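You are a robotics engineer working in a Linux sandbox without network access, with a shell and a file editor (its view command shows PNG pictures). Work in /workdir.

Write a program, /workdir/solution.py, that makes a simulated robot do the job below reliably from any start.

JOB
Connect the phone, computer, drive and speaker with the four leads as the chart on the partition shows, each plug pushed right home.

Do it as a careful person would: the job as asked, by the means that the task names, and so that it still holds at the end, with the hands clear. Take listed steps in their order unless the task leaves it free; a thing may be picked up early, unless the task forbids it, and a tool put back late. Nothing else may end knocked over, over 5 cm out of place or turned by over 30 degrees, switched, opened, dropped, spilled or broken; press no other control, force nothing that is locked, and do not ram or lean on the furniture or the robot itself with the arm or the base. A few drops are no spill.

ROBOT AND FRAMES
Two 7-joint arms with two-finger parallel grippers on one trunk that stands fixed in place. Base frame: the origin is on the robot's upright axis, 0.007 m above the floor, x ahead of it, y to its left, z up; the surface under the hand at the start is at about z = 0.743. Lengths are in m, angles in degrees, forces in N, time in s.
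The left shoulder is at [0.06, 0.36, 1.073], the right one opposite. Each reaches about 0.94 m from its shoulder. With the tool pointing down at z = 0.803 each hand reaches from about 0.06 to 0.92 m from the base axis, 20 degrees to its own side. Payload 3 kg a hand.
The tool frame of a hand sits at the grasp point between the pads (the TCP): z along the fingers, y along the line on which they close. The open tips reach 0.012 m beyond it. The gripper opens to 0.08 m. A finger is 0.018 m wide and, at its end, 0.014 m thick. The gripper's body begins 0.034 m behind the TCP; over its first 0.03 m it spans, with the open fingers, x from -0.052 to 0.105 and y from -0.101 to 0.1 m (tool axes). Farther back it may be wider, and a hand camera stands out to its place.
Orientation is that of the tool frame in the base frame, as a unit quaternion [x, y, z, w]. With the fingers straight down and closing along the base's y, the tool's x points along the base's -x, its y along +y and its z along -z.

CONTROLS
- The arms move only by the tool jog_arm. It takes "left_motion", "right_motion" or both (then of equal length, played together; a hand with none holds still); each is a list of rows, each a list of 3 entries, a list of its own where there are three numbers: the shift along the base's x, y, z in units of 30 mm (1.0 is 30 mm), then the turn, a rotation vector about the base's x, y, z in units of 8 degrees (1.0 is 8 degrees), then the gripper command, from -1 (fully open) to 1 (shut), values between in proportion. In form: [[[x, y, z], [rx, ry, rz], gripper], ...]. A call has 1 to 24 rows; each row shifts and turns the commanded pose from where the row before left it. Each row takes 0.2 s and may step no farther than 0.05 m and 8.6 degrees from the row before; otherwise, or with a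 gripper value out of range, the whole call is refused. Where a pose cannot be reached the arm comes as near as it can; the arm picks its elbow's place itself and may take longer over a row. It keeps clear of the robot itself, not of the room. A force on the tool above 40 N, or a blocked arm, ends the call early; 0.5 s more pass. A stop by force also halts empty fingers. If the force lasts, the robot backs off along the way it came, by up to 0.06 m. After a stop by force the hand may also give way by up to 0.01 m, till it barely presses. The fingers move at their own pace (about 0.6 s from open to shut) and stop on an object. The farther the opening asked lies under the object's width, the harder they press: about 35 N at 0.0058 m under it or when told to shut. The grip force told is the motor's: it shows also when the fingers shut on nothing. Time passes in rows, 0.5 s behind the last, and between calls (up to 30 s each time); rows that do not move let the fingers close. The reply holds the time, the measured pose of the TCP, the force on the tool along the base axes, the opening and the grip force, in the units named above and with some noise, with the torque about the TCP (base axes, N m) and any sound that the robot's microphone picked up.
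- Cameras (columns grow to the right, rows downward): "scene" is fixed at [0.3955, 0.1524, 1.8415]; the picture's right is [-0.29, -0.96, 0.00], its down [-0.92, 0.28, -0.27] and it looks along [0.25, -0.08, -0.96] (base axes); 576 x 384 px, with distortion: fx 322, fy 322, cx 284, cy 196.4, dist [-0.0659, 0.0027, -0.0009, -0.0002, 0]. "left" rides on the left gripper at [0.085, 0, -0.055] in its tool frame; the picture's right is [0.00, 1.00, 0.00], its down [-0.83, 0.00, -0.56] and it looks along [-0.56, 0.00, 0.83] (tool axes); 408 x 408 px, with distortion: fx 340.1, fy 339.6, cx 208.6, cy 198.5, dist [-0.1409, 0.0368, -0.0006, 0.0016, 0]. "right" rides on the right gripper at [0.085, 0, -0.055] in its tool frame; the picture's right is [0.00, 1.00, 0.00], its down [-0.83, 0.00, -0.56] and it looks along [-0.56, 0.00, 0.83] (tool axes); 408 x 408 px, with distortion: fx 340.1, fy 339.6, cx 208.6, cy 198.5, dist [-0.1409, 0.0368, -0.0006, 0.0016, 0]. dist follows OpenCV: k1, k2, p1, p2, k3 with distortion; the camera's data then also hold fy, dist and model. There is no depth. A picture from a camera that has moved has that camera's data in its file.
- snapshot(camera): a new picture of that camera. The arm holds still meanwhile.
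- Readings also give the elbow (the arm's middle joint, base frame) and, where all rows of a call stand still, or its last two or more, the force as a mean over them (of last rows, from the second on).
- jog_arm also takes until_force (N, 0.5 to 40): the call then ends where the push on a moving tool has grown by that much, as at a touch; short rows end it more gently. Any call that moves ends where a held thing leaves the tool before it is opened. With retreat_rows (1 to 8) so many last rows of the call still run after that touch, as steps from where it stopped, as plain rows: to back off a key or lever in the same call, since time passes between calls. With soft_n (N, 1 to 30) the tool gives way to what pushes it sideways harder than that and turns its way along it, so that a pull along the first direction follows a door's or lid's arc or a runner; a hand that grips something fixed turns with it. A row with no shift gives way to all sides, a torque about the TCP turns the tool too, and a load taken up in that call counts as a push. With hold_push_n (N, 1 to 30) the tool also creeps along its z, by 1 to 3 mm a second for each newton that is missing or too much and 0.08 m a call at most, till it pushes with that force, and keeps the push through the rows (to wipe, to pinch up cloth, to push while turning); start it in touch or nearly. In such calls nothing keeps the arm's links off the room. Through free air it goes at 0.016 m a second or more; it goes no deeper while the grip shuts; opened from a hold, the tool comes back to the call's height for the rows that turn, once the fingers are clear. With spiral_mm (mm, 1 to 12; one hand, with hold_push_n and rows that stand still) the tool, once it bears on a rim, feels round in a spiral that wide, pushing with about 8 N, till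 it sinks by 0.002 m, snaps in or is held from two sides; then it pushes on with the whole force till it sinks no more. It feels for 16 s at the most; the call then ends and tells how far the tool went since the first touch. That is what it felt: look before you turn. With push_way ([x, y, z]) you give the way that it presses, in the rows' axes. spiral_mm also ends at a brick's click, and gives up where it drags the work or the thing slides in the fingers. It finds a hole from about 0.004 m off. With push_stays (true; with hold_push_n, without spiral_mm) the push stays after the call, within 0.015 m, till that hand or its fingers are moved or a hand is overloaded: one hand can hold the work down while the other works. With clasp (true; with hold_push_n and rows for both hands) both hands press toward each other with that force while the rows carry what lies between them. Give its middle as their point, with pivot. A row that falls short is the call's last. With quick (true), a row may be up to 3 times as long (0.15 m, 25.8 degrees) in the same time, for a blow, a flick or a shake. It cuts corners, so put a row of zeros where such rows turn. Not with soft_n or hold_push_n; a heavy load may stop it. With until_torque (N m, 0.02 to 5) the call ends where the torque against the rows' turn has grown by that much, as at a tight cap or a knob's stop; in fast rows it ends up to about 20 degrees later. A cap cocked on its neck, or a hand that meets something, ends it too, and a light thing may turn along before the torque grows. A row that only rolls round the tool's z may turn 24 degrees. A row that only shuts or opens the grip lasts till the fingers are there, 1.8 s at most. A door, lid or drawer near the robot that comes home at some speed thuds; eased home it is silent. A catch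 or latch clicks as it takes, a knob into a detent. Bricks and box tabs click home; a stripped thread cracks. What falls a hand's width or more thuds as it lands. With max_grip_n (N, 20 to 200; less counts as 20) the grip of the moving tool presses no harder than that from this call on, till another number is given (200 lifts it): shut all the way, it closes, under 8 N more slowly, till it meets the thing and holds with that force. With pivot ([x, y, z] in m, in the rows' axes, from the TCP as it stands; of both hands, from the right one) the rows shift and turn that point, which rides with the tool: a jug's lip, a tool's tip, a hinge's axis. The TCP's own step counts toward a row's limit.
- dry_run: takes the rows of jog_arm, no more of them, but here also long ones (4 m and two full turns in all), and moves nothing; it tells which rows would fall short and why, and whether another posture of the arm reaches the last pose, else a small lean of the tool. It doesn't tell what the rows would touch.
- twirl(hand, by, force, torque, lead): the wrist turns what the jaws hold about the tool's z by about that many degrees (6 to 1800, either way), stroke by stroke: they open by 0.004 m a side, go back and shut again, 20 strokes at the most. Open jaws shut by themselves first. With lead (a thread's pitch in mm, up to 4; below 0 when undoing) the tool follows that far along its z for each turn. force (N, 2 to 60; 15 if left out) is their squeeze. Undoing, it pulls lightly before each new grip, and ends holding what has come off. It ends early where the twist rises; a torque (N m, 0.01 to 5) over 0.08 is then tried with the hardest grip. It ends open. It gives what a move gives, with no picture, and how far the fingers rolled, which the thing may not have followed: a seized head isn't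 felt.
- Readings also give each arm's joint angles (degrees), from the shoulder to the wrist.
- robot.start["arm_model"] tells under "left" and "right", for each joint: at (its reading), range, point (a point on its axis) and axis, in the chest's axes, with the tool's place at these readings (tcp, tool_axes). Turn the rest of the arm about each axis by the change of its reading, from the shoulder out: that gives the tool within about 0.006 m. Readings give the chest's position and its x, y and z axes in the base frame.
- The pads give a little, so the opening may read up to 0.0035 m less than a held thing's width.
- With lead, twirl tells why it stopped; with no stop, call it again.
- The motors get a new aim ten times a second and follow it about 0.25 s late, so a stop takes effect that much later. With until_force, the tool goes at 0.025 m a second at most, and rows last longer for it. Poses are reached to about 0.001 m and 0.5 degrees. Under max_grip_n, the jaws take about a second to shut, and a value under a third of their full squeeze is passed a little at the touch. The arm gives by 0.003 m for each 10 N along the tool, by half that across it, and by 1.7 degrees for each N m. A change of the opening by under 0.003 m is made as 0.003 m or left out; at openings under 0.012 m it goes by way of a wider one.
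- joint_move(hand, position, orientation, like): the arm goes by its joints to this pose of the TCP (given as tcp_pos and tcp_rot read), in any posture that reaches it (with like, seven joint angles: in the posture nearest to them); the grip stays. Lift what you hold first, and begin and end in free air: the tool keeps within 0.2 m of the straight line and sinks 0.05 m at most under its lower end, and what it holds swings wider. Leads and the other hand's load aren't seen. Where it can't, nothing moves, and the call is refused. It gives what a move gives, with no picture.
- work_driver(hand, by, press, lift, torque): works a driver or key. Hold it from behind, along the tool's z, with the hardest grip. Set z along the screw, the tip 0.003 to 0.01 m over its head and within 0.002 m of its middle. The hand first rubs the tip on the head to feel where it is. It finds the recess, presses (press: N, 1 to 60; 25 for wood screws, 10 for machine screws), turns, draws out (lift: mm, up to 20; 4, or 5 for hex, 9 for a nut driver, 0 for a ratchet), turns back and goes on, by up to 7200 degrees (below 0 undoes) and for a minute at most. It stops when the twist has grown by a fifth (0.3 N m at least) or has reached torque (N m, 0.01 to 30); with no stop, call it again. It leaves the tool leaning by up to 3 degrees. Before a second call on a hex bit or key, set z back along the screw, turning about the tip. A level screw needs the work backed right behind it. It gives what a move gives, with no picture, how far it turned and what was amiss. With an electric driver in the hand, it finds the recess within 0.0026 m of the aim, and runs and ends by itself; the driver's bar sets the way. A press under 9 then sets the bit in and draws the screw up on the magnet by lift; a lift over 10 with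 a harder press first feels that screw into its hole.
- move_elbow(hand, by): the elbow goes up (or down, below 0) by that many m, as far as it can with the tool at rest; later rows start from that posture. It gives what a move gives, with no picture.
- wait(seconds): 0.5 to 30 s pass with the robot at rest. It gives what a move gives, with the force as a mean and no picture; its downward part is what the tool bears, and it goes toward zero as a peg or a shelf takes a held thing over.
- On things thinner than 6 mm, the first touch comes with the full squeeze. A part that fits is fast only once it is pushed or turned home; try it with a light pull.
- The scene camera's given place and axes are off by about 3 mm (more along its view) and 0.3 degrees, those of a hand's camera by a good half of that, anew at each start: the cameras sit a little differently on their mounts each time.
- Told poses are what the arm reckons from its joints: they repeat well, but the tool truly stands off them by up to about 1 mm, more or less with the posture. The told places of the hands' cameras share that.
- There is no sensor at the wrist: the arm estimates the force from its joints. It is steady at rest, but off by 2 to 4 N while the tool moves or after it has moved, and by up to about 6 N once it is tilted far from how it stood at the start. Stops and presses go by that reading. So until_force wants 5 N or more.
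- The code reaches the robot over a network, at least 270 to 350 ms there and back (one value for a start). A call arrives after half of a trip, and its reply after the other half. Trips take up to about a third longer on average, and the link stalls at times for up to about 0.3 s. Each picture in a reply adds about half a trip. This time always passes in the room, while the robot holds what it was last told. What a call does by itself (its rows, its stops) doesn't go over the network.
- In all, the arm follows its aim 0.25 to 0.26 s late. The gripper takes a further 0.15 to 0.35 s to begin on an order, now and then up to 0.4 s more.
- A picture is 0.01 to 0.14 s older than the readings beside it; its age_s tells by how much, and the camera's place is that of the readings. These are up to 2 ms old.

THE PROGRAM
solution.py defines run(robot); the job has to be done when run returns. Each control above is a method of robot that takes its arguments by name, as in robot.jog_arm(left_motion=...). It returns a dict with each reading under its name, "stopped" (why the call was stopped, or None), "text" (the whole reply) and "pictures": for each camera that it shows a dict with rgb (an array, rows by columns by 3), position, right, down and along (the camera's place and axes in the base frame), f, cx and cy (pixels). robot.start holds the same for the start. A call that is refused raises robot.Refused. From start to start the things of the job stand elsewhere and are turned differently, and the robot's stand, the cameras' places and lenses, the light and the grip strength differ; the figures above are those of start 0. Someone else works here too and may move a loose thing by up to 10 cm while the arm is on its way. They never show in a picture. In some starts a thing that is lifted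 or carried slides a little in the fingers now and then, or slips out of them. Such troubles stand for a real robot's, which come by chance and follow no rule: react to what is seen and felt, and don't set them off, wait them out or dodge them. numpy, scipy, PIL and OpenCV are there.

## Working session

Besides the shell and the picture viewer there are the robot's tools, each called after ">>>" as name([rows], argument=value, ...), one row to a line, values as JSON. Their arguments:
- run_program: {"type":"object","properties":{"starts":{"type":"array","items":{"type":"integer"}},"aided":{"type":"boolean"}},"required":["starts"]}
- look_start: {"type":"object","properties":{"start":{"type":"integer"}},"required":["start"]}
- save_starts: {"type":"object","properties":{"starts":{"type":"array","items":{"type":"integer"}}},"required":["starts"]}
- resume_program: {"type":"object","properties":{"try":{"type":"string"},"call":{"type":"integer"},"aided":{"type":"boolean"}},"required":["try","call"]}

Start 0 reads:
time_s: 0.0
left_tcp_pos: [0.4061, 0.3176, 1.0843]
left_tcp_rot: [0.001, 1.0, 0.001, 0.0]
left_contact_force: [0.0, 0.0, 0.0]
left_wrist_torque: [0.0, 0.0, 0.0]
left_grip_width: 0.08
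left_grip_force: 0.0
left_joint angles: [3.9, -36.8, 2.7, 151.2, 1.7, 65.6, 5.4]
left_elbow: [-0.0629, 0.365, 1.3752]
right_tcp_pos: [0.6147, -0.2075, 1.1074]
right_tcp_rot: [0.0, 1.0, 0.0, -0.001]
right_contact_force: [0.0, 0.0, 0.0]
right_wrist_torque: [0.0, 0.0, 0.0]
right_grip_width: 0.08
right_grip_force: 0.0
right_joint angles: [10.9, 3.4, 4.6, 108.8, -0.3, 67.9, 15.6]
right_elbow: [0.1579, -0.3341, 1.3832]
chest position: [-0.0001, 0.0001, 1.0729]
chest axes: [[1.0, -0.0004, 0.0], [0.0004, 1.0, 0.0], [0.0, 0.0, 1.0]]
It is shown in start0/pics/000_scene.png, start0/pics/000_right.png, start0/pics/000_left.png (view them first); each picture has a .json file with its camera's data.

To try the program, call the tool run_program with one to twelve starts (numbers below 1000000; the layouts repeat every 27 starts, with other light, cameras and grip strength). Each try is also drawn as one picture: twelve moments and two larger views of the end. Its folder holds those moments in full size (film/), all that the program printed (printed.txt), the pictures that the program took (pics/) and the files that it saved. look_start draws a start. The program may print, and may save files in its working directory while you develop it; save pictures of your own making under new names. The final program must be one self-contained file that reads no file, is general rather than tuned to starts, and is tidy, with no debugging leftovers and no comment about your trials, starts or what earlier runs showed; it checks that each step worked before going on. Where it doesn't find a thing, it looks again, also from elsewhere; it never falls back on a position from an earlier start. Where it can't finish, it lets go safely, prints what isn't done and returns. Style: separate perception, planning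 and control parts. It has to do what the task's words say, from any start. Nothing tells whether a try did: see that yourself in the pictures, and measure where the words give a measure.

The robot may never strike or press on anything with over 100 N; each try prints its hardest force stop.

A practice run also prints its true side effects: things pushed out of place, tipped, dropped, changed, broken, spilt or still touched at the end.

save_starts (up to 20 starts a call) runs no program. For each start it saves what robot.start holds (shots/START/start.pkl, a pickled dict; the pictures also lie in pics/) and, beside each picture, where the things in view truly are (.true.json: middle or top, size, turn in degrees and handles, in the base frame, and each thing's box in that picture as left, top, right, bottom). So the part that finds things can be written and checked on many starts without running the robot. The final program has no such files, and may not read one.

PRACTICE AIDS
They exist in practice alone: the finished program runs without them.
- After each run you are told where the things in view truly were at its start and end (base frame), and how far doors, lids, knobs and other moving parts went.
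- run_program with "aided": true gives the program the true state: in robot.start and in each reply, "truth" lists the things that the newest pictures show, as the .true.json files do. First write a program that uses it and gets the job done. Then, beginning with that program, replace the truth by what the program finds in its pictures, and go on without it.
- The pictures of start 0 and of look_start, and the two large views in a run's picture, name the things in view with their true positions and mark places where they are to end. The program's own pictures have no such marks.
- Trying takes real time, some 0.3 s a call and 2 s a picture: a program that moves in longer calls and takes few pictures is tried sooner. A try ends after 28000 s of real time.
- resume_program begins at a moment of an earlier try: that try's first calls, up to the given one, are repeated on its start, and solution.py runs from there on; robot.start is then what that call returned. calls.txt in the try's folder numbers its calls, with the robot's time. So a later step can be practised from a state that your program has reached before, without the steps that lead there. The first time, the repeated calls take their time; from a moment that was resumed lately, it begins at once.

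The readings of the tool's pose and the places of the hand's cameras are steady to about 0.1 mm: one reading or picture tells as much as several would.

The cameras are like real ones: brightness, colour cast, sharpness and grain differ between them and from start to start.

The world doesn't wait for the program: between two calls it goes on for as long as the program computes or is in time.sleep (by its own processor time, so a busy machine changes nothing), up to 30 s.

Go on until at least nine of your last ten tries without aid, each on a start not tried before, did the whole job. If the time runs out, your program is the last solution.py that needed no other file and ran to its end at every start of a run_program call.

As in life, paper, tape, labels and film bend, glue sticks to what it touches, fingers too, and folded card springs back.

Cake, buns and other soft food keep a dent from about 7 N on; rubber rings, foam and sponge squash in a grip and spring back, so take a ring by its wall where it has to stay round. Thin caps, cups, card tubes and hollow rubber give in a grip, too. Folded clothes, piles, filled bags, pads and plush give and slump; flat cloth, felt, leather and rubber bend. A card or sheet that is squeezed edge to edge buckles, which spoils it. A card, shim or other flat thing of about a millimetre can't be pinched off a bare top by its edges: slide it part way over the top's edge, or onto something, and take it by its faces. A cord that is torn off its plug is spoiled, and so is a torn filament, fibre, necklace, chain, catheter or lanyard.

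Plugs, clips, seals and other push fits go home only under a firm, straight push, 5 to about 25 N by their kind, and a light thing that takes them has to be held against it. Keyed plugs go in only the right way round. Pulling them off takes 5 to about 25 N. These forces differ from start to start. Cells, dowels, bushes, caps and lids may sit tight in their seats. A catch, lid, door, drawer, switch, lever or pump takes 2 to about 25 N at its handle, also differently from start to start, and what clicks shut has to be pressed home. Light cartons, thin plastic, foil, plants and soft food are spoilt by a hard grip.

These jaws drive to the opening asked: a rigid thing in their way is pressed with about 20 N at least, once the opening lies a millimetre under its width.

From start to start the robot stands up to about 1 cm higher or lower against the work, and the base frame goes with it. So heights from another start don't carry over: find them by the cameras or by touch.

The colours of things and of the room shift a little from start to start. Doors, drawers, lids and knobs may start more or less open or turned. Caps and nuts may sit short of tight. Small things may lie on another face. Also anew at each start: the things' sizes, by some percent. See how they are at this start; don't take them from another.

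```bash
cd /workdir; ls -laR . | head -50; cat start0/pics/*.json; nproc; python3 -c "import cv2, scipy, numpy; print(cv2.__version__, scipy.__version__, numpy.__version__)"
```

```text
.:
total 16
drwxr-xr-x  4 agent agent 4096 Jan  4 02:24 .
drwxr-xr-x 22 root  root  4096 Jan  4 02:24 ..
drwxr-xr-x  2 agent agent 4096 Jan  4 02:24 pics
drwxr-xr-x  3 agent agent 4096 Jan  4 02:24 start0

./pics:
total 8
drwxr-xr-x 2 agent agent 4096 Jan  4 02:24 .
drwxr-xr-x 4 agent agent 4096 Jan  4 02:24 ..

./start0:
total 12
drwxr-xr-x 3 agent agent 4096 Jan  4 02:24 .
drwxr-xr-x 4 agent agent 4096 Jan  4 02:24 ..
drwxr-xr-x 2 agent agent 4096 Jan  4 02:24 pics

./start0/pics:
total 792
drwxr-xr-x 2 agent agent   4096 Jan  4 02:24 .
drwxr-xr-x 3 agent agent   4096 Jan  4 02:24 ..
-rw-r--r-- 1 agent agent    276 Jan  1  1970 000_left.json
-rw-r--r-- 1 agent agent 211954 Jan  1  1970 000_left.png
-rw-r--r-- 1 agent agent    277 Jan  1  1970 000_right.json
-rw-r--r-- 1 agent agent 233170 Jan  1  1970 000_right.png
-rw-r--r-- 1 agent agent    277 Jan  1  1970 000_scene.json
-rw-r--r-- 1 agent agent 342598 Jan  1  1970 000_scene.png
{"position": [0.3216, 0.3183, 1.1395], "right": [0.0012, 1.0, -0.0001], "down": [0.8275, -0.0009, 0.5615], "along": [0.5615, -0.0008, -0.8275], "f": 340.1, "cx": 208.6, "cy": 198.5, "fy": 339.6, "dist": [-0.1409, 0.0368, -0.0006, 0.0016, 0], "model": "radial", "age_s": 0.105}{"position": [0.5301, -0.2082, 1.1631], "right": [0.0014, 1.0, -0.0018], "down": [0.8284, -0.0002, 0.5601], "along": [0.5601, -0.0022, -0.8284], "f": 340.1, "cx": 208.6, "cy": 198.5, "fy": 339.6, "dist": [-0.1409, 0.0368, -0.0006, 0.0016, 0], "model": "radial", "age_s": 0.109}{"position": [0.3955, 0.1524, 1.8415], "right": [-0.295, -0.9555, 0.0], "down": [-0.921, 0.2843, -0.2662], "along":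 [0.2543, -0.0785, -0.9639], "f": 322.0, "cx": 284.0, "cy": 196.4, "fy": 322.0, "dist": [-0.0659, 0.0027, -0.0009, -0.0002, 0], "model": "radial", "age_s": 0.098}2
4.12.0 1.16.1 2.3.5
```

View /workdir/start0/pics/000_scene.png

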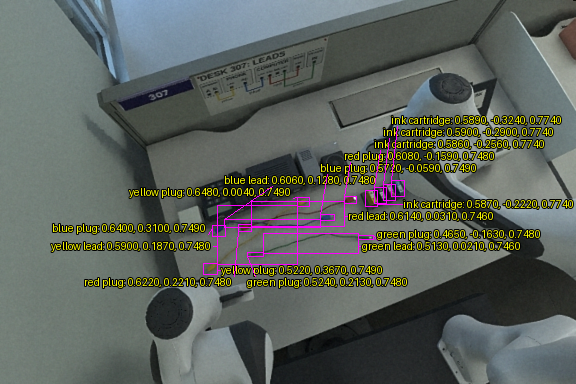

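View /workdir/start0/pics/000_right.png

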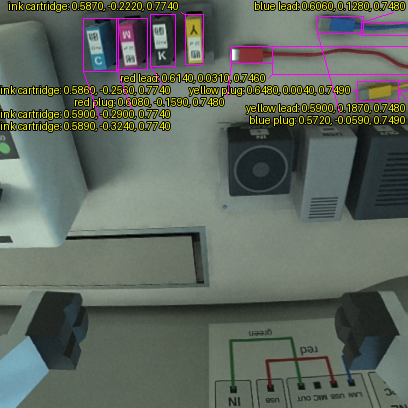

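View /workdir/start0/pics/000_left.png

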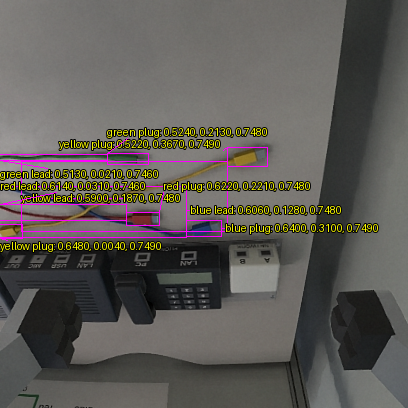

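>>> save_starts(starts=[0,1,2,3,4,5,6,7,8,9,10,11,12,13,14,15,16,17,18,19])

```text
shots/0: start.pkl, pics/000_scene.true.json, pics/000_right.true.json, pics/000_left.true.json
shots/1: start.pkl, pics/000_scene.true.json, pics/000_right.true.json, pics/000_left.true.json
shots/2: start.pkl, pics/000_scene.true.json, pics/000_right.true.json, pics/000_left.true.json
shots/3: start.pkl, pics/000_scene.true.json, pics/000_right.true.json, pics/000_left.true.json
shots/4: start.pkl, pics/000_scene.true.json, pics/000_right.true.json, pics/000_left.true.json
shots/5: start.pkl, pics/000_scene.true.json, pics/000_right.true.json, pics/000_left.true.json
shots/6: start.pkl, pics/000_scene.true.json, pics/000_right.true.json, pics/000_left.true.json
shots/7: start.pkl, pics/000_scene.true.json, pics/000_right.true.json, pics/000_left.true.json
shots/8: start.pkl, pics/000_scene.true.json, pics/000_right.true.json, pics/000_left.true.json
shots/9: start.pkl, pics/000_scene.true.json, pics/000_right.true.json, pics/000_left.true.json
shots/10: start.pkl, pics/000_scene.true.json, pics/000_right.true.json, pics/000_left.true.json
shots/11: start.pkl, pics/000_scene.true.json, pics/000_right.true.json, pics/000_left.true.json
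shots/12: start.pkl, pics/000_scene.true.json, pics/000_right.true.json, pics/000_left.true.json
shots/13: start.pkl, pics/000_scene.true.json, pics/000_right.true.json, pics/000_left.true.json
shots/14: start.pkl, pics/000_scene.true.json, pics/000_right.true.json, pics/000_left.true.json
shots/15: start.pkl, pics/000_scene.true.json, pics/000_right.true.json, pics/000_left.true.json
shots/16: start.pkl, pics/000_scene.true.json, pics/000_right.true.json, pics/000_left.true.json
shots/17: start.pkl, pics/000_scene.true.json, pics/000_right.true.json, pics/000_left.true.json
shots/18: start.pkl, pics/000_scene.true.json, pics/000_right.true.json, pics/000_left.true.json
shots/19: start.pkl, pics/000_scene.true.json, pics/000_right.true.json, pics/000_left.true.json
```

>>> save_starts(starts=[20,21,22,23,24,25,26])

```text
shots/20: start.pkl, pics/000_scene.true.json, pics/000_right.true.json, pics/000_left.true.json
shots/21: start.pkl, pics/000_scene.true.json, pics/000_right.true.json, pics/000_left.true.json
shots/22: start.pkl, pics/000_scene.true.json, pics/000_right.true.json, pics/000_left.true.json
shots/23: start.pkl, pics/000_scene.true.json, pics/000_right.true.json, pics/000_left.true.json
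shots/24: start.pkl, pics/000_scene.true.json, pics/000_right.true.json, pics/000_left.true.json
shots/25: start.pkl, pics/000_scene.true.json, pics/000_right.true.json, pics/000_left.true.json
shots/26: start.pkl, pics/000_scene.true.json, pics/000_right.true.json, pics/000_left.true.json
```

>>> look_start(start=1)

```text
time_s: 0.0
left_tcp_pos: [0.4954, 0.2624, 1.0572]
left_tcp_rot: [0.0, 1.0, 0.0, 0.0]
left_contact_force: [0.0, 0.0, 0.0]
left_wrist_torque: [0.0, 0.0, 0.0]
left_grip_width: 0.0801
left_grip_force: 0.0
left_joint angles: [5.8, -16.6, 6.5, 138.7, 2.2, 57.8, 10.8]
left_elbow: [0.048, 0.352, 1.3988]
right_tcp_pos: [0.6558, -0.1178, 1.0832]
right_tcp_rot: [0.002, 1.0, 0.001, -0.001]
right_contact_force: [0.0, 0.0, 0.0]
right_wrist_torque: [0.0, 0.0, 0.0]
right_grip_width: 0.0801
right_grip_force: 0.0
right_joint angles: [17.2, 16.4, 5.6, 95.0, -1.6, 68.8, 23.3]
right_elbow: [0.2181, -0.303, 1.3531]
chest position: [-0.0, 0.0001, 1.0729]
chest axes: [[1.0, 0.0, 0.0], [0.0, 1.0, 0.0], [0.0, 0.0, 1.0]]
pictures: runs/003_start1/pics/000_scene.png, runs/003_start1/pics/000_right.png, runs/003_start1/pics/000_left.png
```

```bash
cd /workdir; ls shots/0 shots/0/pics; cat shots/0/pics/000_scene.true.json; echo; python3 -c "
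import pickle
d=pickle.load(open('shots/0/start.pkl','rb'))
for k,v in d.items():
    if k!='pictures': print(k,v)
print({k:(v if k!='rgb' else v.shape) for k,v in d['pictures']['left'].items()})
"
```

```text
shots/0:
pics
start.pkl

shots/0/pics:
000_left.json
000_left.png
000_left.true.json
000_right.json
000_right.png
000_right.true.json
000_scene.json
000_scene.png
000_scene.true.json
{"time_s": 0.0, "things": [{"name": "yellow lead", "centre": [0.59, 0.187, 0.748], "corners": [[0.643, 0.027, 0.749], [0.529, 0.344, 0.749], [0.529, 0.344, 0.749], [0.643, 0.027, 0.749]], "top_z": 0.752, "box": [217, 205, 297, 264]}, {"name": "yellow plug", "centre": [0.522, 0.367, 0.749], "size": [0.014, 0.012, 0.051], "yaw": 19.0, "tilt": 90, "foot_top_z": [0.743, 0.755], "box": [203, 263, 217, 274]}, {"name": "yellow plug", "centre": [0.648, 0.004, 0.749], "size": [0.014, 0.012, 0.051], "yaw": -167.0, "tilt": 90, "foot_top_z": [0.743, 0.756], "box": [297, 197, 309, 206]}, {"name": "green lead", "centre": [0.513, 0.021, 0.746], "corners": [[0.522, 0.189, 0.748], [0.522, 0.189, 0.748], [0.474, -0.141, 0.748], [0.474, -0.141, 0.748]], "top_z": 0.748, "box": [263, 233, 358, 253]}, {"name": "green plug", "centre": [0.524, 0.213, 0.748], "size": [0.01, 0.01, 0.052], "yaw": -6.0, "tilt": 90, "foot_top_z": [0.742, 0.754], "box": [247, 252, 263, 256]}, {"name": "green plug", "centre": [0.465, -0.163, 0.748], "size": [0.01, 0.01, 0.052], "yaw": 159.0, "tilt": 90, "foot_top_z": [0.742, 0.754], "box": [358, 235, 373, 239]}, {"name": "blue lead", "centre": [0.606, 0.128, 0.748], "corners": [[0.65, 0.284, 0.749], [0.647, 0.288, 0.749], [0.572, -0.036, 0.749], [0.572, -0.036, 0.749]], "top_z": 0.75, "box": [224, 219, 320, 227]}, {"name": "blue plug", "centre": [0.64, 0.31, 0.749], "size": [0.014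, 0.012, 0.051], "yaw": 19.0, "tilt": 90, "foot_top_z": [0.743, 0.755], "box": [212, 225, 225, 236]}, {"name": "blue plug", "centre": [0.572, -0.059, 0.749], "size": [0.014, 0.012, 0.051], "yaw": 178.0, "tilt": 90, "foot_top_z": [0.743, 0.756], "box": [320, 214, 334, 220]}, {"name": "red lead", "centre": [0.614, 0.031, 0.746], "corners": [[0.622, 0.2, 0.748], [0.622, 0.2, 0.748], [0.608, -0.137, 0.748], [0.608, -0.137, 0.748]], "top_z": 0.748, "box": [251, 201, 344, 226]}, {"name": "red plug", "centre": [0.622, 0.221, 0.748], "size": [0.017, 0.01, 0.047], "yaw": -1.0, "tilt": 90, "foot_top_z": [0.743, 0.753], "box": [238, 224, 251, 231]}, {"name": "red plug", "centre": [0.608, -0.159, 0.748], "size": [0.017, 0.01, 0.047], "yaw": -179.0, "tilt": 90, "foot_top_z": [0.743, 0.753], "box": [344, 196, 356, 203]}, {"name": "ink cartridge", "centre": [0.587, -0.222, 0.774], "size": [0.015, 0.046, 0.052], "yaw": -87.0, "tilt": 0, "foot_top_z": [0.748, 0.8], "box": [365, 190, 377, 206]}, {"name": "ink cartridge", "centre": [0.586, -0.256, 0.774], "size": [0.015, 0.046, 0.052], "yaw": 93.0, "tilt": 0, "foot_top_z": [0.748, 0.8], "box": [374, 187, 386, 203]}, {"name": "ink cartridge", "centre": [0.59, -0.29, 0.774], "size": [0.015, 0.046, 0.052], "yaw": -87.0, "tilt": 0, "foot_top_z": [0.748, 0.8], "box": [383, 184, 395, 200]}, {"name": "ink cartridge", "centre": [0.589, -0.324, 0.774], "size": [0.015, 0.046, 0.052], "yaw": 93.0, "tilt": 0, "foot_top_z": [0.748, 0.8], "box": [391, 180, 404, 196]}]}
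stopped None
text time_s: 0.0
left_tcp_pos: [0.4061, 0.3176, 1.0843]
left_tcp_rot: [0.001, 1.0, 0.001, 0.0]
left_contact_force: [0.0, 0.0, 0.0]
left_wrist_torque: [0.0, 0.0, 0.0]
left_grip_width: 0.08
left_grip_force: 0.0
left_joint angles: [3.9, -36.8, 2.7, 151.2, 1.7, 65.6, 5.4]
left_elbow: [-0.0629, 0.365, 1.3752]
right_tcp_pos: [0.6147, -0.2075, 1.1074]
right_tcp_rot: [0.0, 1.0, 0.0, -0.001]
right_contact_force: [0.0, 0.0, 0.0]
right_wrist_torque: [0.0, 0.0, 0.0]
right_grip_width: 0.08
right_grip_force: 0.0
right_joint angles: [10.9, 3.4, 4.6, 108.8, -0.3, 67.9, 15.6]
right_elbow: [0.1579, -0.3341, 1.3832]
chest position: [-0.0001, 0.0001, 1.0729]
chest axes: [[1.0, -0.0004, 0.0], [0.0004, 1.0, 0.0], [0.0, 0.0, 1.0]]
time_s 0.0
left_tcp_pos [0.4061, 0.3176, 1.0843]
left_tcp_rot [0.001, 1.0, 0.001, 0.0]
left_contact_force [0.0, 0.0, 0.0]
left_wrist_torque [0.0, 0.0, 0.0]
left_grip_width 0.08
left_grip_force 0.0
left_joint angles [3.9, -36.8, 2.7, 151.2, 1.7, 65.6, 5.4]
left_elbow [-0.0629, 0.365, 1.3752]
right_tcp_pos [0.6147, -0.2075, 1.1074]
right_tcp_rot [0.0, 1.0, 0.0, -0.001]
right_contact_force [0.0, 0.0, 0.0]
right_wrist_torque [0.0, 0.0, 0.0]
right_grip_width 0.08
right_grip_force 0.0
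right_joint angles [10.9, 3.4, 4.6, 108.8, -0.3, 67.9, 15.6]
right_elbow [0.1579, -0.3341, 1.3832]
chest position [-0.0001, 0.0001, 1.0729]
chest axes [[1.0, -0.0004, 0.0], [0.0004, 1.0, 0.0], [0.0, 0.0, 1.0]]
arm_model {'left': {'at': [3.95, -36.8, 2.73, 151.23, 1.74, 65.58, 5.39], 'range': [[-164.0, 164.0], [-99.0, 99.0], [-164.0, 164.0], [6.0, 174.0], [-164.0, 164.0], [-33.0, 179.0], [-209.0, 119.0]], 'point': [[0.06, 0.36, 0.0], [0.06, 0.36, 0.0], [-0.1288, 0.373, 0.253], [-0.0633, 0.3646, 0.3024], [0.3185, 0.3259, 0.2185], [0.3185, 0.3259, 0.2185], [0.406, 0.3177, 0.1114]], 'axis': [[0.0, 0.0, -1.0], [0.0688, 0.9976, 0.0], [0.5976, -0.0412, -0.8007], [0.1068, 0.9939, 0.0286], [-0.9063, 0.0855, 0.414], [0.0944, 0.9955, 0.0009], [0.0005, -0.001, 1.0]], 'slides': [False, False, False, False, False, False, False], 'tcp': [0.406, 0.3178, 0.0114], 'tool_axes': [[-1.0, 0.0005, 0.0005], [0.0005, 1.0, 0.001], [-0.0005, 0.001, -1.0]]}, 'right': {'at': [10.88, 3.45, 4.62, 108.81, -0.31, 67.9, 15.64], 'range': [[-164.0, 164.0], [-99.0, 99.0], [-164.0, 164.0], [6.0, 174.0], [-164.0, 164.0], [-33.0, 179.0], [-209.0, 119.0]], 'point': [[0.06, -0.36, 0.0], [0.06, -0.36, 0.0], [0.0787, -0.3564, 0.3154], [0.158, -0.3344, 0.3105], [0.5305, -0.2308, 0.2415], [0.5305, -0.2308, 0.2415], [0.615, -0.2072, 0.1343]], 'axis': [[0.0, 0.0, 1.0], [-0.1888, 0.982, 0.0], [0.059, 0.0113, 0.9982], [-0.2671, 0.9637, 0.0048], [0.8915, 0.249, -0.3785], [-0.2691, 0.9631, -0.0001], [-0.0023, -0.0008, -1.0]], 'slides': [False, False, False, False, False, False, False], 'tcp': [0.6148, -0.2073, 0.0343], 'tool_axes': [[-1.0, 0.0004, 0.0023], [0.0004, 1.0, -0.0008], [-0.0023, -0.0008, -1.0]]}}
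{'position': array([0.3216, 0.3183, 1.1395]), 'right': array([ 1.2e-03,  1.0e+00, -1.0e-04]), 'down': array([ 0.8275, -0.0009,  0.5615]), 'along': array([ 5.615e-01, -8.000e-04, -8.275e-01]), 'f': 340.1, 'cx': 208.6, 'cy': 198.5, 'fy': 339.6, 'dist': array([-0.1409,  0.0368, -0.0006,  0.0016,  0.    ]), 'model': 'radial', 'age_s': 0.105, 'rgb': (408, 408, 3)}
```

```bash
cd /workdir; mkdir -p tmp; cat > mont.py <<'E'
import sys,cv2,numpy as np
def mont(ims,cols,scale=1):
    ims=[cv2.resize(i,None,fx=scale,fy=scale,interpolation=cv2.INTER_CUBIC) for i in ims]
    h=max(i.shape[0] for i in ims);w=max(i.shape[1] for i in ims)
    rows=(len(ims)+cols-1)//cols
    out=np.zeros((rows*h,cols*w,3),np.uint8)
    for k,i in enumerate(ims):
        if i.ndim==2: i=cv2.cvtColor(i,cv2.COLOR_GRAY2BGR)
        out[k//cols*h:k//cols*h+i.shape[0],k%cols*w:k%cols*w+i.shape[1]]=i
    return out
if __name__=='__main__':
    out,cols,scale=sys.argv[1],int(sys.argv[2]),float(sys.argv[3])
    cv2.imwrite(out,mont([cv2.imread(f) for f in sys.argv[4:]],cols,scale))
E
python3 mont.py tmp/a.png 3 1 shots/{0,1,2,3,4,5,6,7,8}/pics/000_scene.png
python3 mont.py tmp/b.png 2 2.2 shots/0/pics/000_{right,left}.png
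```

```text
(no output)
```

View /workdir/tmp/a.png

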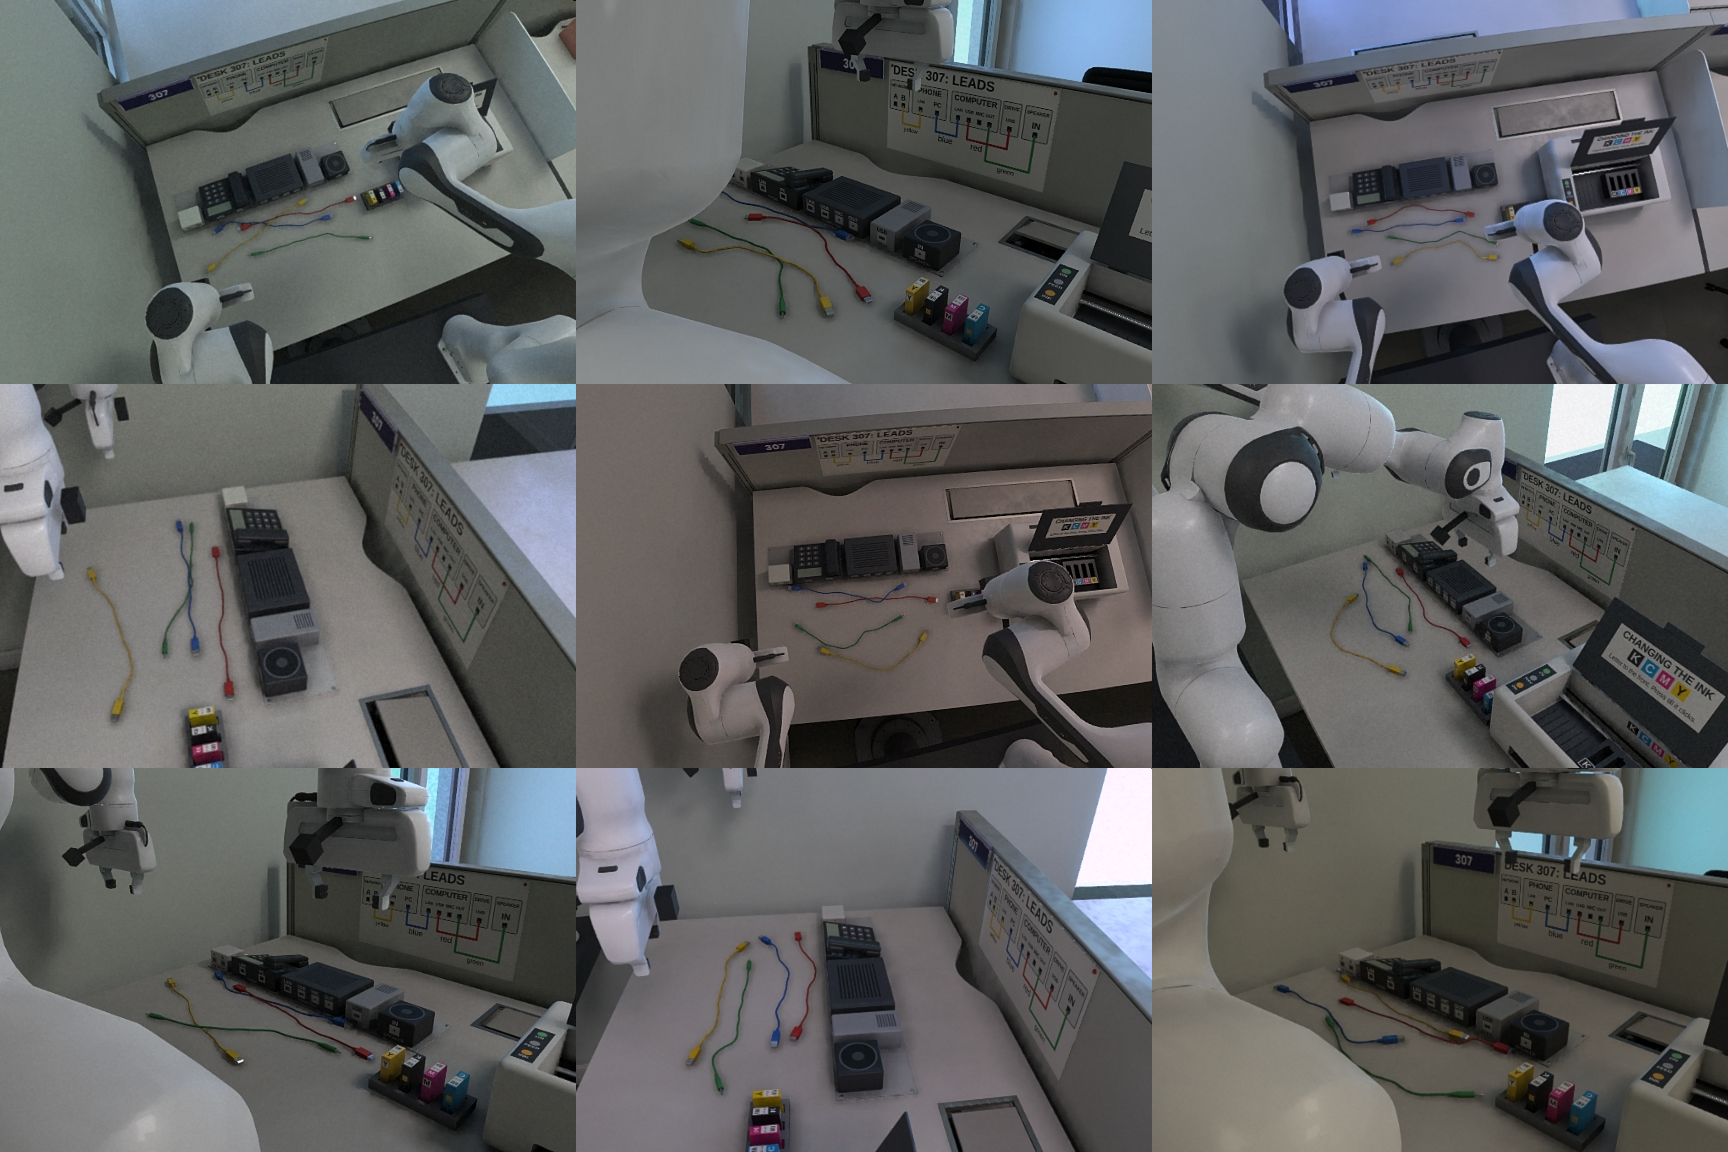

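View /workdir/tmp/b.png

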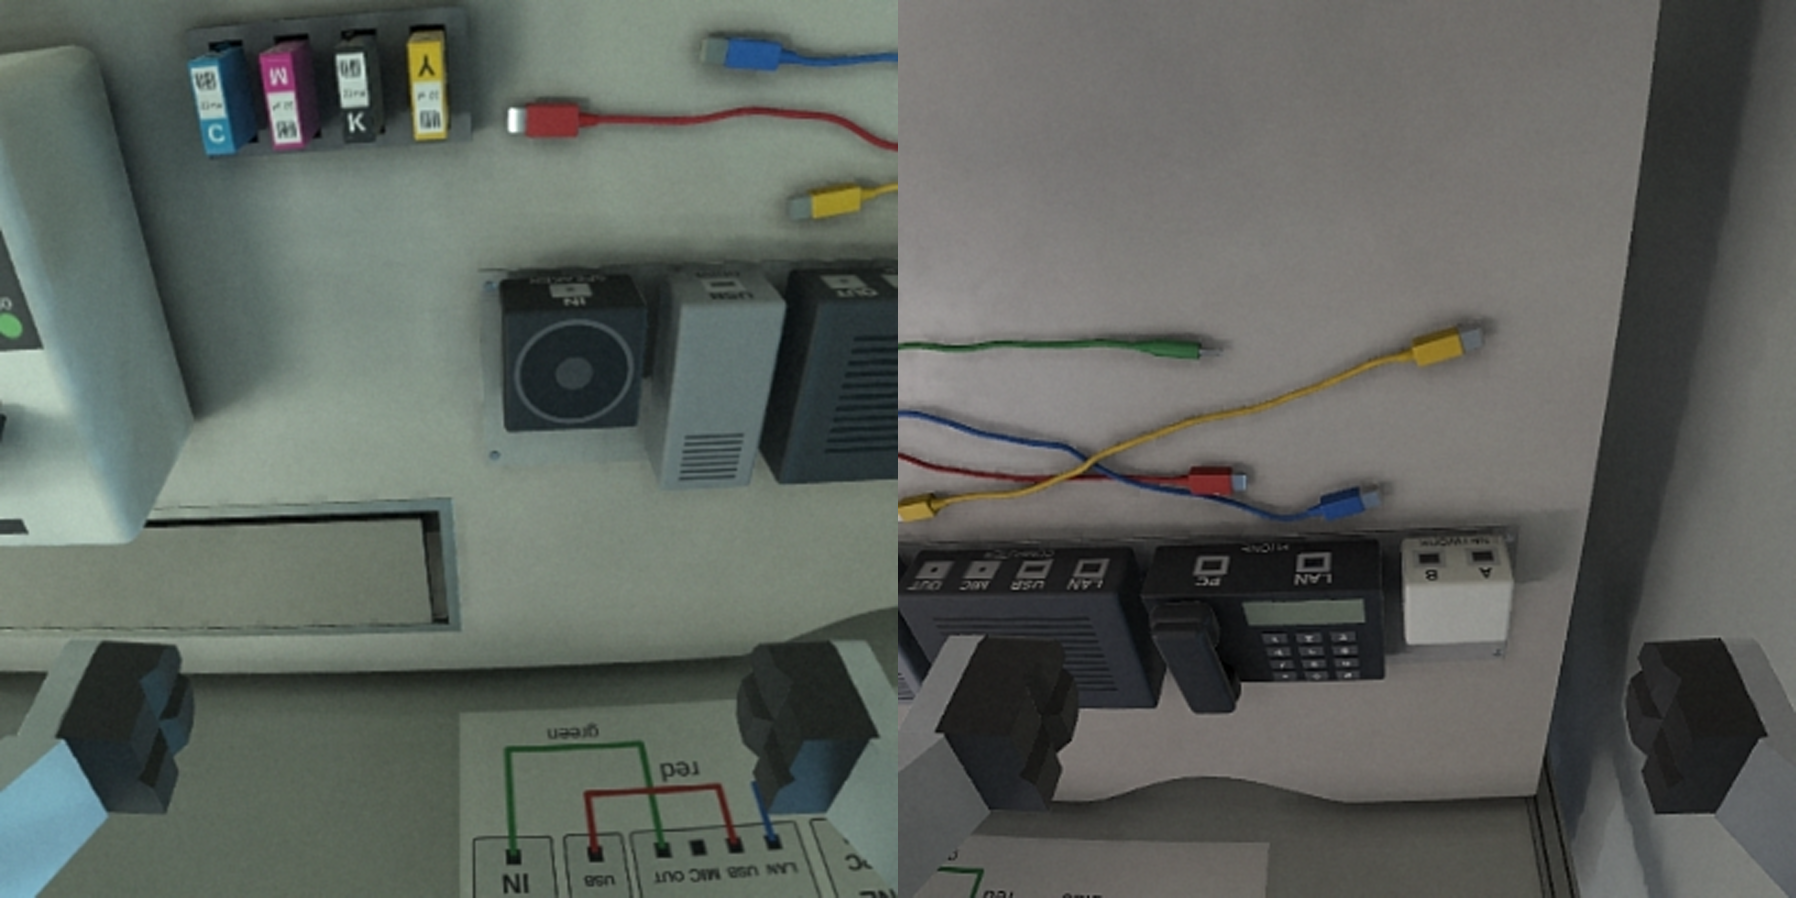

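```bash
cd /workdir; python3 mont.py tmp/a.png 3 1 shots/{9,10,11,12,13,14,15,16,17}/pics/000_scene.png;python3 mont.py tmp/b.png 3 1 shots/{18,19,20,21,22,23,24,25,26}/pics/000_scene.png
cat > tr.py <<'E'
import json,pickle
for s in range(27):
    th={}
    for c in ['scene','left','right']:
        for t in json.load(open(f'shots/{s}/pics/000_{c}.true.json'))['things']:
            th[(t['name'],tuple(t['centre']))]=t
    d=pickle.load(open(f'shots/{s}/start.pkl','rb'))
    print(s,d['left_tcp_pos'],d['right_tcp_pos'], set(k[0] for k in th if 'plug' not in k[0] and 'lead' not in k[0]))
    print('   ',' | '.join(f"{k[0][0]} {t['centre'][0]:.2f},{t['centre'][1]:.2f},{t['centre'][2]:.3f} {t['yaw']:.0f}/{t['tilt']}" for k,t in sorted(th.items()) if 'plug' in k[0]))
E
python3 tr.py
```

```text
0 [0.4061, 0.3176, 1.0843] [0.6147, -0.2075, 1.1074] {'ink cartridge'}
    b 0.57,-0.06,0.749 178/90 | b 0.64,0.31,0.749 19/90 | g 0.47,-0.16,0.748 159/90 | g 0.52,0.21,0.748 -6/90 | r 0.61,-0.16,0.748 -179/90 | r 0.62,0.22,0.748 -1/90 | y 0.52,0.37,0.749 19/90 | y 0.65,0.00,0.749 -167/90
1 [0.4954, 0.2624, 1.0572] [0.6558, -0.1178, 1.0832] {'ink cartridge', 'cartridge holder'}
    b 0.66,0.38,0.748 1/90 | b 0.67,-0.01,0.748 178/90 | g 0.44,-0.07,0.747 136/90 | g 0.53,0.28,0.747 9/90 | r 0.55,-0.15,0.747 152/90 | r 0.62,0.19,0.747 37/90 | y 0.46,0.22,0.748 0/90 | y 0.48,-0.12,0.748 146/90
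2 [0.5796, 0.2626, 1.0492] [0.583, -0.2114, 1.0715] {'ink cartridge'}
    b 0.64,-0.09,0.749 173/90 | b 0.69,0.29,0.749 -10/90 | g 0.53,-0.19,0.748 146/90 | g 0.64,0.17,0.748 -26/90 | r 0.65,-0.13,0.748 153/90 | r 0.71,0.23,0.748 2/90 | y 0.48,-0.17,0.749 167/90 | y 0.55,0.17,0.749 15/90
3 [0.562, 0.2922, 1.0249] [0.5027, -0.1125, 1.0913] {'ink cartridge', 'cartridge holder'}
    b 0.66,-0.07,0.752 176/90 | b 0.67,0.31,0.752 2/90 | g 0.60,-0.07,0.752 176/94 | g 0.70,0.30,0.751 -7/90 | r 0.71,-0.19,0.751 174/90 | r 0.74,0.19,0.751 -6/90 | y 0.45,0.19,0.752 14/90 | y 0.50,-0.18,0.752 161/90
4 [0.5673, 0.3581, 1.041] [0.58, -0.2197, 1.1084] {'ink cartridge'}
    b 0.71,-0.09,0.756 -163/89 | b 0.79,0.27,0.756 -17/90 | g 0.61,-0.06,0.755 -164/90 | g 0.65,0.28,0.755 -45/90 | r 0.65,-0.18,0.755 158/90 | r 0.71,0.19,0.755 -9/90 | y 0.53,-0.13,0.756 -135/90 | y 0.56,0.21,0.756 -34/90
5 [0.5374, 0.3055, 1.0757] [0.6246, -0.2336, 1.0533] {'ink cartridge', 'cartridge holder'}
    b 0.51,-0.09,0.751 -166/90 | b 0.60,0.27,0.751 -26/90 | g 0.56,-0.06,0.750 148/90 | g 0.63,0.31,0.750 3/90 | r 0.64,-0.19,0.750 179/90 | r 0.67,0.18,0.750 -13/90 | y 0.45,-0.18,0.751 -152/90 | y 0.49,0.14,0.751 -63/90
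6 [0.5162, 0.2889, 1.0142] [0.5409, -0.2279, 1.0619] {'ink cartridge'}
    b 0.74,-0.10,0.748 -178/90 | b 0.75,0.28,0.748 -24/90 | g 0.51,0.22,0.747 16/90 | g 0.64,-0.14,0.747 179/90 | r 0.67,-0.20,0.747 171/90 | r 0.73,0.18,0.747 -10/88 | y 0.51,-0.03,0.748 168/90 | y 0.64,0.33,0.748 -27/90
7 [0.6062, 0.3221, 1.0976] [0.4802, -0.2303, 1.0449] {'ink cartridge', 'cartridge holder'}
    b 0.63,0.24,0.749 33/90 | b 0.64,-0.13,0.749 169/90 | g 0.53,-0.23,0.748 -166/90 | g 0.59,0.13,0.748 -4/90 | r 0.68,-0.13,0.748 153/90 | r 0.72,0.24,0.748 0/90 | y 0.48,-0.15,0.749 159/90 | y 0.57,0.22,0.749 -37/90
8 [0.5346, 0.2931, 1.0911] [0.5835, -0.2677, 1.1114] {'ink cartridge'}
    b 0.54,0.35,0.753 8/90 | b 0.54,-0.01,0.753 -129/90 | g 0.50,-0.21,0.752 -141/90 | g 0.52,0.14,0.752 -24/90 | r 0.60,0.18,0.751 5/90 | r 0.65,-0.18,0.753 -171/85 | y 0.63,-0.09,0.755 -178/96 | y 0.68,0.28,0.753 -16/90
9 [0.5905, 0.2509, 1.0265] [0.6443, -0.2162, 1.0437] {'ink cartridge', 'cartridge holder'}
    b 0.65,-0.01,0.757 166/89 | b 0.75,0.35,0.757 -6/90 | g 0.68,-0.24,0.756 121/90 | g 0.73,0.12,0.756 -10/88 | r 0.70,0.22,0.756 -1/87 | r 0.74,-0.14,0.755 171/90 | y 0.57,0.03,0.757 102/90 | y 0.70,0.34,0.757 -24/90
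10 [0.5968, 0.2094, 1.0456] [0.5316, -0.254, 1.0646] {'ink cartridge'}
    b 0.53,-0.21,0.757 150/90 | b 0.61,0.16,0.757 -3/88 | g 0.50,0.20,0.756 -29/90 | g 0.51,-0.18,0.756 -173/90 | r 0.62,-0.20,0.756 175/90 | r 0.65,0.17,0.756 -5/90 | y 0.60,0.27,0.758 21/85 | y 0.65,-0.10,0.757 -165/88
11 [0.4318, 0.3148, 1.0388] [0.5527, -0.1115, 1.0693] {'ink cartridge', 'cartridge holder'}
    b 0.67,0.41,0.758 -12/90 | b 0.71,0.04,0.758 -172/88 | g 0.55,0.25,0.757 -14/90 | g 0.65,-0.10,0.757 151/90 | r 0.69,0.32,0.757 -11/90 | r 0.71,-0.06,0.757 -166/90 | y 0.53,-0.01,0.758 133/90 | y 0.57,0.35,0.758 22/90
12 [0.5818, 0.3316, 1.0361] [0.488, -0.2326, 1.1023] {'ink cartridge'}
    b 0.55,-0.12,0.749 170/90 | b 0.61,0.26,0.749 -10/90 | g 0.50,0.17,0.748 16/90 | g 0.56,-0.21,0.748 -163/90 | r 0.61,-0.10,0.749 -154/88 | r 0.66,0.25,0.748 -28/90 | y 0.41,-0.13,0.749 172/90 | y 0.51,0.21,0.749 -52/90
13 [0.5031, 0.2602, 1.0195] [0.5626, -0.1787, 1.0232] {'ink cartridge', 'cartridge holder'}
    b 0.57,0.40,0.766 39/90 | b 0.61,0.06,0.765 -133/90 | g 0.48,0.24,0.763 15/90 | g 0.61,-0.12,0.763 -172/90 | r 0.65,-0.12,0.763 -178/90 | r 0.66,0.24,0.763 -2/90 | y 0.48,-0.03,0.764 147/90 | y 0.64,0.32,0.764 -28/90
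14 [0.4954, 0.3636, 1.0576] [0.6648, -0.1243, 1.038] {'ink cartridge', 'cartridge holder'}
    b 0.64,0.41,0.761 13/90 | b 0.69,0.08,0.762 -143/88 | g 0.57,0.26,0.760 -4/90 | g 0.63,-0.10,0.760 162/90 | r 0.63,0.26,0.760 -2/90 | r 0.72,-0.11,0.760 -154/90 | y 0.53,0.39,0.761 -34/90 | y 0.53,0.07,0.761 -111/90
15 [0.4708, 0.4093, 1.0513] [0.407, -0.0513, 1.0639] {'ink cartridge', 'cartridge holder'}
    b 0.63,0.49,0.758 34/90 | b 0.70,0.13,0.758 -172/90 | g 0.56,0.31,0.757 -18/90 | g 0.60,-0.07,0.757 -177/90 | r 0.65,0.33,0.757 -12/90 | r 0.69,-0.04,0.757 -169/90 | y 0.41,-0.02,0.758 123/90 | y 0.52,0.31,0.758 -1/90
16 [0.4391, 0.2933, 1.0325] [0.551, -0.1528, 1.0161] {'ink cartridge', 'cartridge holder'}
    b 0.64,0.36,0.748 -19/90 | b 0.71,0.01,0.749 -146/89 | g 0.49,0.21,0.747 31/90 | g 0.60,-0.12,0.747 160/90 | r 0.68,-0.13,0.747 179/90 | r 0.70,0.24,0.747 -2/90 | y 0.52,0.32,0.748 31/90 | y 0.54,-0.04,0.748 155/90
17 [0.6123, 0.2542, 1.0576] [0.6299, -0.245, 1.0639] {'ink cartridge'}
    b 0.70,0.32,0.762 31/90 | b 0.76,-0.05,0.762 163/90 | g 0.61,-0.17,0.761 161/90 | g 0.69,0.21,0.761 -9/90 | r 0.65,-0.20,0.761 170/90 | r 0.74,0.17,0.761 -3/90 | y 0.48,-0.11,0.762 168/90 | y 0.61,0.25,0.762 -6/90
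18 [0.478, 0.2565, 1.0494] [0.6383, -0.1635, 1.0466] {'ink cartridge', 'cartridge holder'}
    b 0.64,-0.00,0.766 179/90 | b 0.65,0.38,0.766 -2/90 | g 0.57,0.12,0.765 4/90 | g 0.70,-0.23,0.765 -174/90 | r 0.61,-0.13,0.765 136/88 | r 0.68,0.21,0.765 11/90 | y 0.50,-0.13,0.766 171/90 | y 0.57,0.23,0.766 -39/90
19 [0.4802, 0.3515, 1.0998] [0.6095, -0.1491, 1.1146] {'ink cartridge'}
    b 0.60,0.34,0.759 -3/90 | b 0.68,-0.03,0.759 -178/90 | g 0.60,-0.02,0.758 128/90 | g 0.64,0.33,0.758 -8/90 | r 0.63,-0.12,0.758 173/90 | r 0.68,0.26,0.758 -7/90 | y 0.51,0.27,0.759 19/90 | y 0.53,-0.11,0.759 -177/90
20 [0.4115, 0.3172, 1.0748] [0.5393, -0.1318, 1.02] {'ink cartridge', 'cartridge holder'}
    b 0.58,0.37,0.747 -6/90 | b 0.63,0.01,0.748 -116/88 | g 0.60,-0.03,0.746 -166/90 | g 0.65,0.34,0.746 -27/90 | r 0.66,0.26,0.746 33/90 | r 0.67,-0.09,0.746 145/90 | y 0.51,0.34,0.748 55/89 | y 0.53,-0.00,0.747 158/90
21 [0.4727, 0.2348, 1.0713] [0.6052, -0.1432, 1.0185] {'ink cartridge', 'cartridge holder'}
    b 0.62,0.35,0.759 18/90 | b 0.66,-0.02,0.759 170/90 | g 0.59,0.21,0.758 52/90 | g 0.62,-0.15,0.758 168/90 | r 0.68,-0.11,0.758 149/90 | r 0.70,0.25,0.758 -13/90 | y 0.59,0.05,0.760 174/90 | y 0.69,0.40,0.759 -11/90
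22 [0.5384, 0.3664, 1.0645] [0.4983, -0.1366, 1.0609] {'ink cartridge', 'cartridge holder'}
    b 0.66,-0.07,0.761 -168/90 | b 0.66,0.29,0.761 28/90 | g 0.48,0.23,0.760 25/90 | g 0.57,-0.14,0.760 -171/90 | r 0.59,-0.13,0.760 155/90 | r 0.64,0.23,0.760 17/90 | y 0.48,0.35,0.761 15/90 | y 0.52,-0.03,0.762 172/88
23 [0.5869, 0.2748, 1.0618] [0.5126, -0.2248, 1.1188] {'ink cartridge'}
    b 0.68,-0.11,0.760 -165/90 | b 0.68,0.26,0.760 8/90 | g 0.51,-0.19,0.759 166/90 | g 0.60,0.19,0.759 -14/90 | r 0.60,-0.21,0.759 175/90 | r 0.72,0.14,0.759 1/90 | y 0.50,-0.08,0.760 -167/90 | y 0.57,0.29,0.760 -26/90
24 [0.5692, 0.336, 1.0702] [0.4813, -0.0607, 1.0369] {'ink cartridge', 'cartridge holder'}
    b 0.60,0.04,0.764 -177/90 | b 0.65,0.41,0.764 -37/90 | g 0.52,-0.11,0.763 145/90 | g 0.56,0.26,0.763 5/90 | r 0.66,-0.04,0.763 137/90 | r 0.69,0.32,0.763 4/90 | y 0.44,0.39,0.764 9/90 | y 0.48,0.01,0.764 176/90
25 [0.5608, 0.4006, 1.0371] [0.5953, -0.0326, 1.0513] {'ink cartridge', 'cartridge holder'}
    b 0.58,0.51,0.754 7/90 | b 0.65,0.14,0.754 -158/90 | g 0.53,0.30,0.753 -27/90 | g 0.60,-0.05,0.753 -147/90 | r 0.66,0.28,0.753 3/90 | r 0.70,-0.06,0.753 -150/90 | y 0.44,0.04,0.754 168/90 | y 0.52,0.41,0.754 -12/90
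26 [0.5562, 0.3067, 1.103] [0.6216, -0.1863, 1.0265] {'ink cartridge', 'cartridge holder'}
    b 0.62,0.00,0.753 -130/90 | b 0.63,0.32,0.753 -49/90 | g 0.52,0.30,0.752 -36/90 | g 0.53,-0.05,0.752 -155/90 | r 0.64,0.14,0.752 7/90 | r 0.68,-0.24,0.752 -173/90 | y 0.45,-0.12,0.753 174/90 | y 0.45,0.26,0.753 2/90
```

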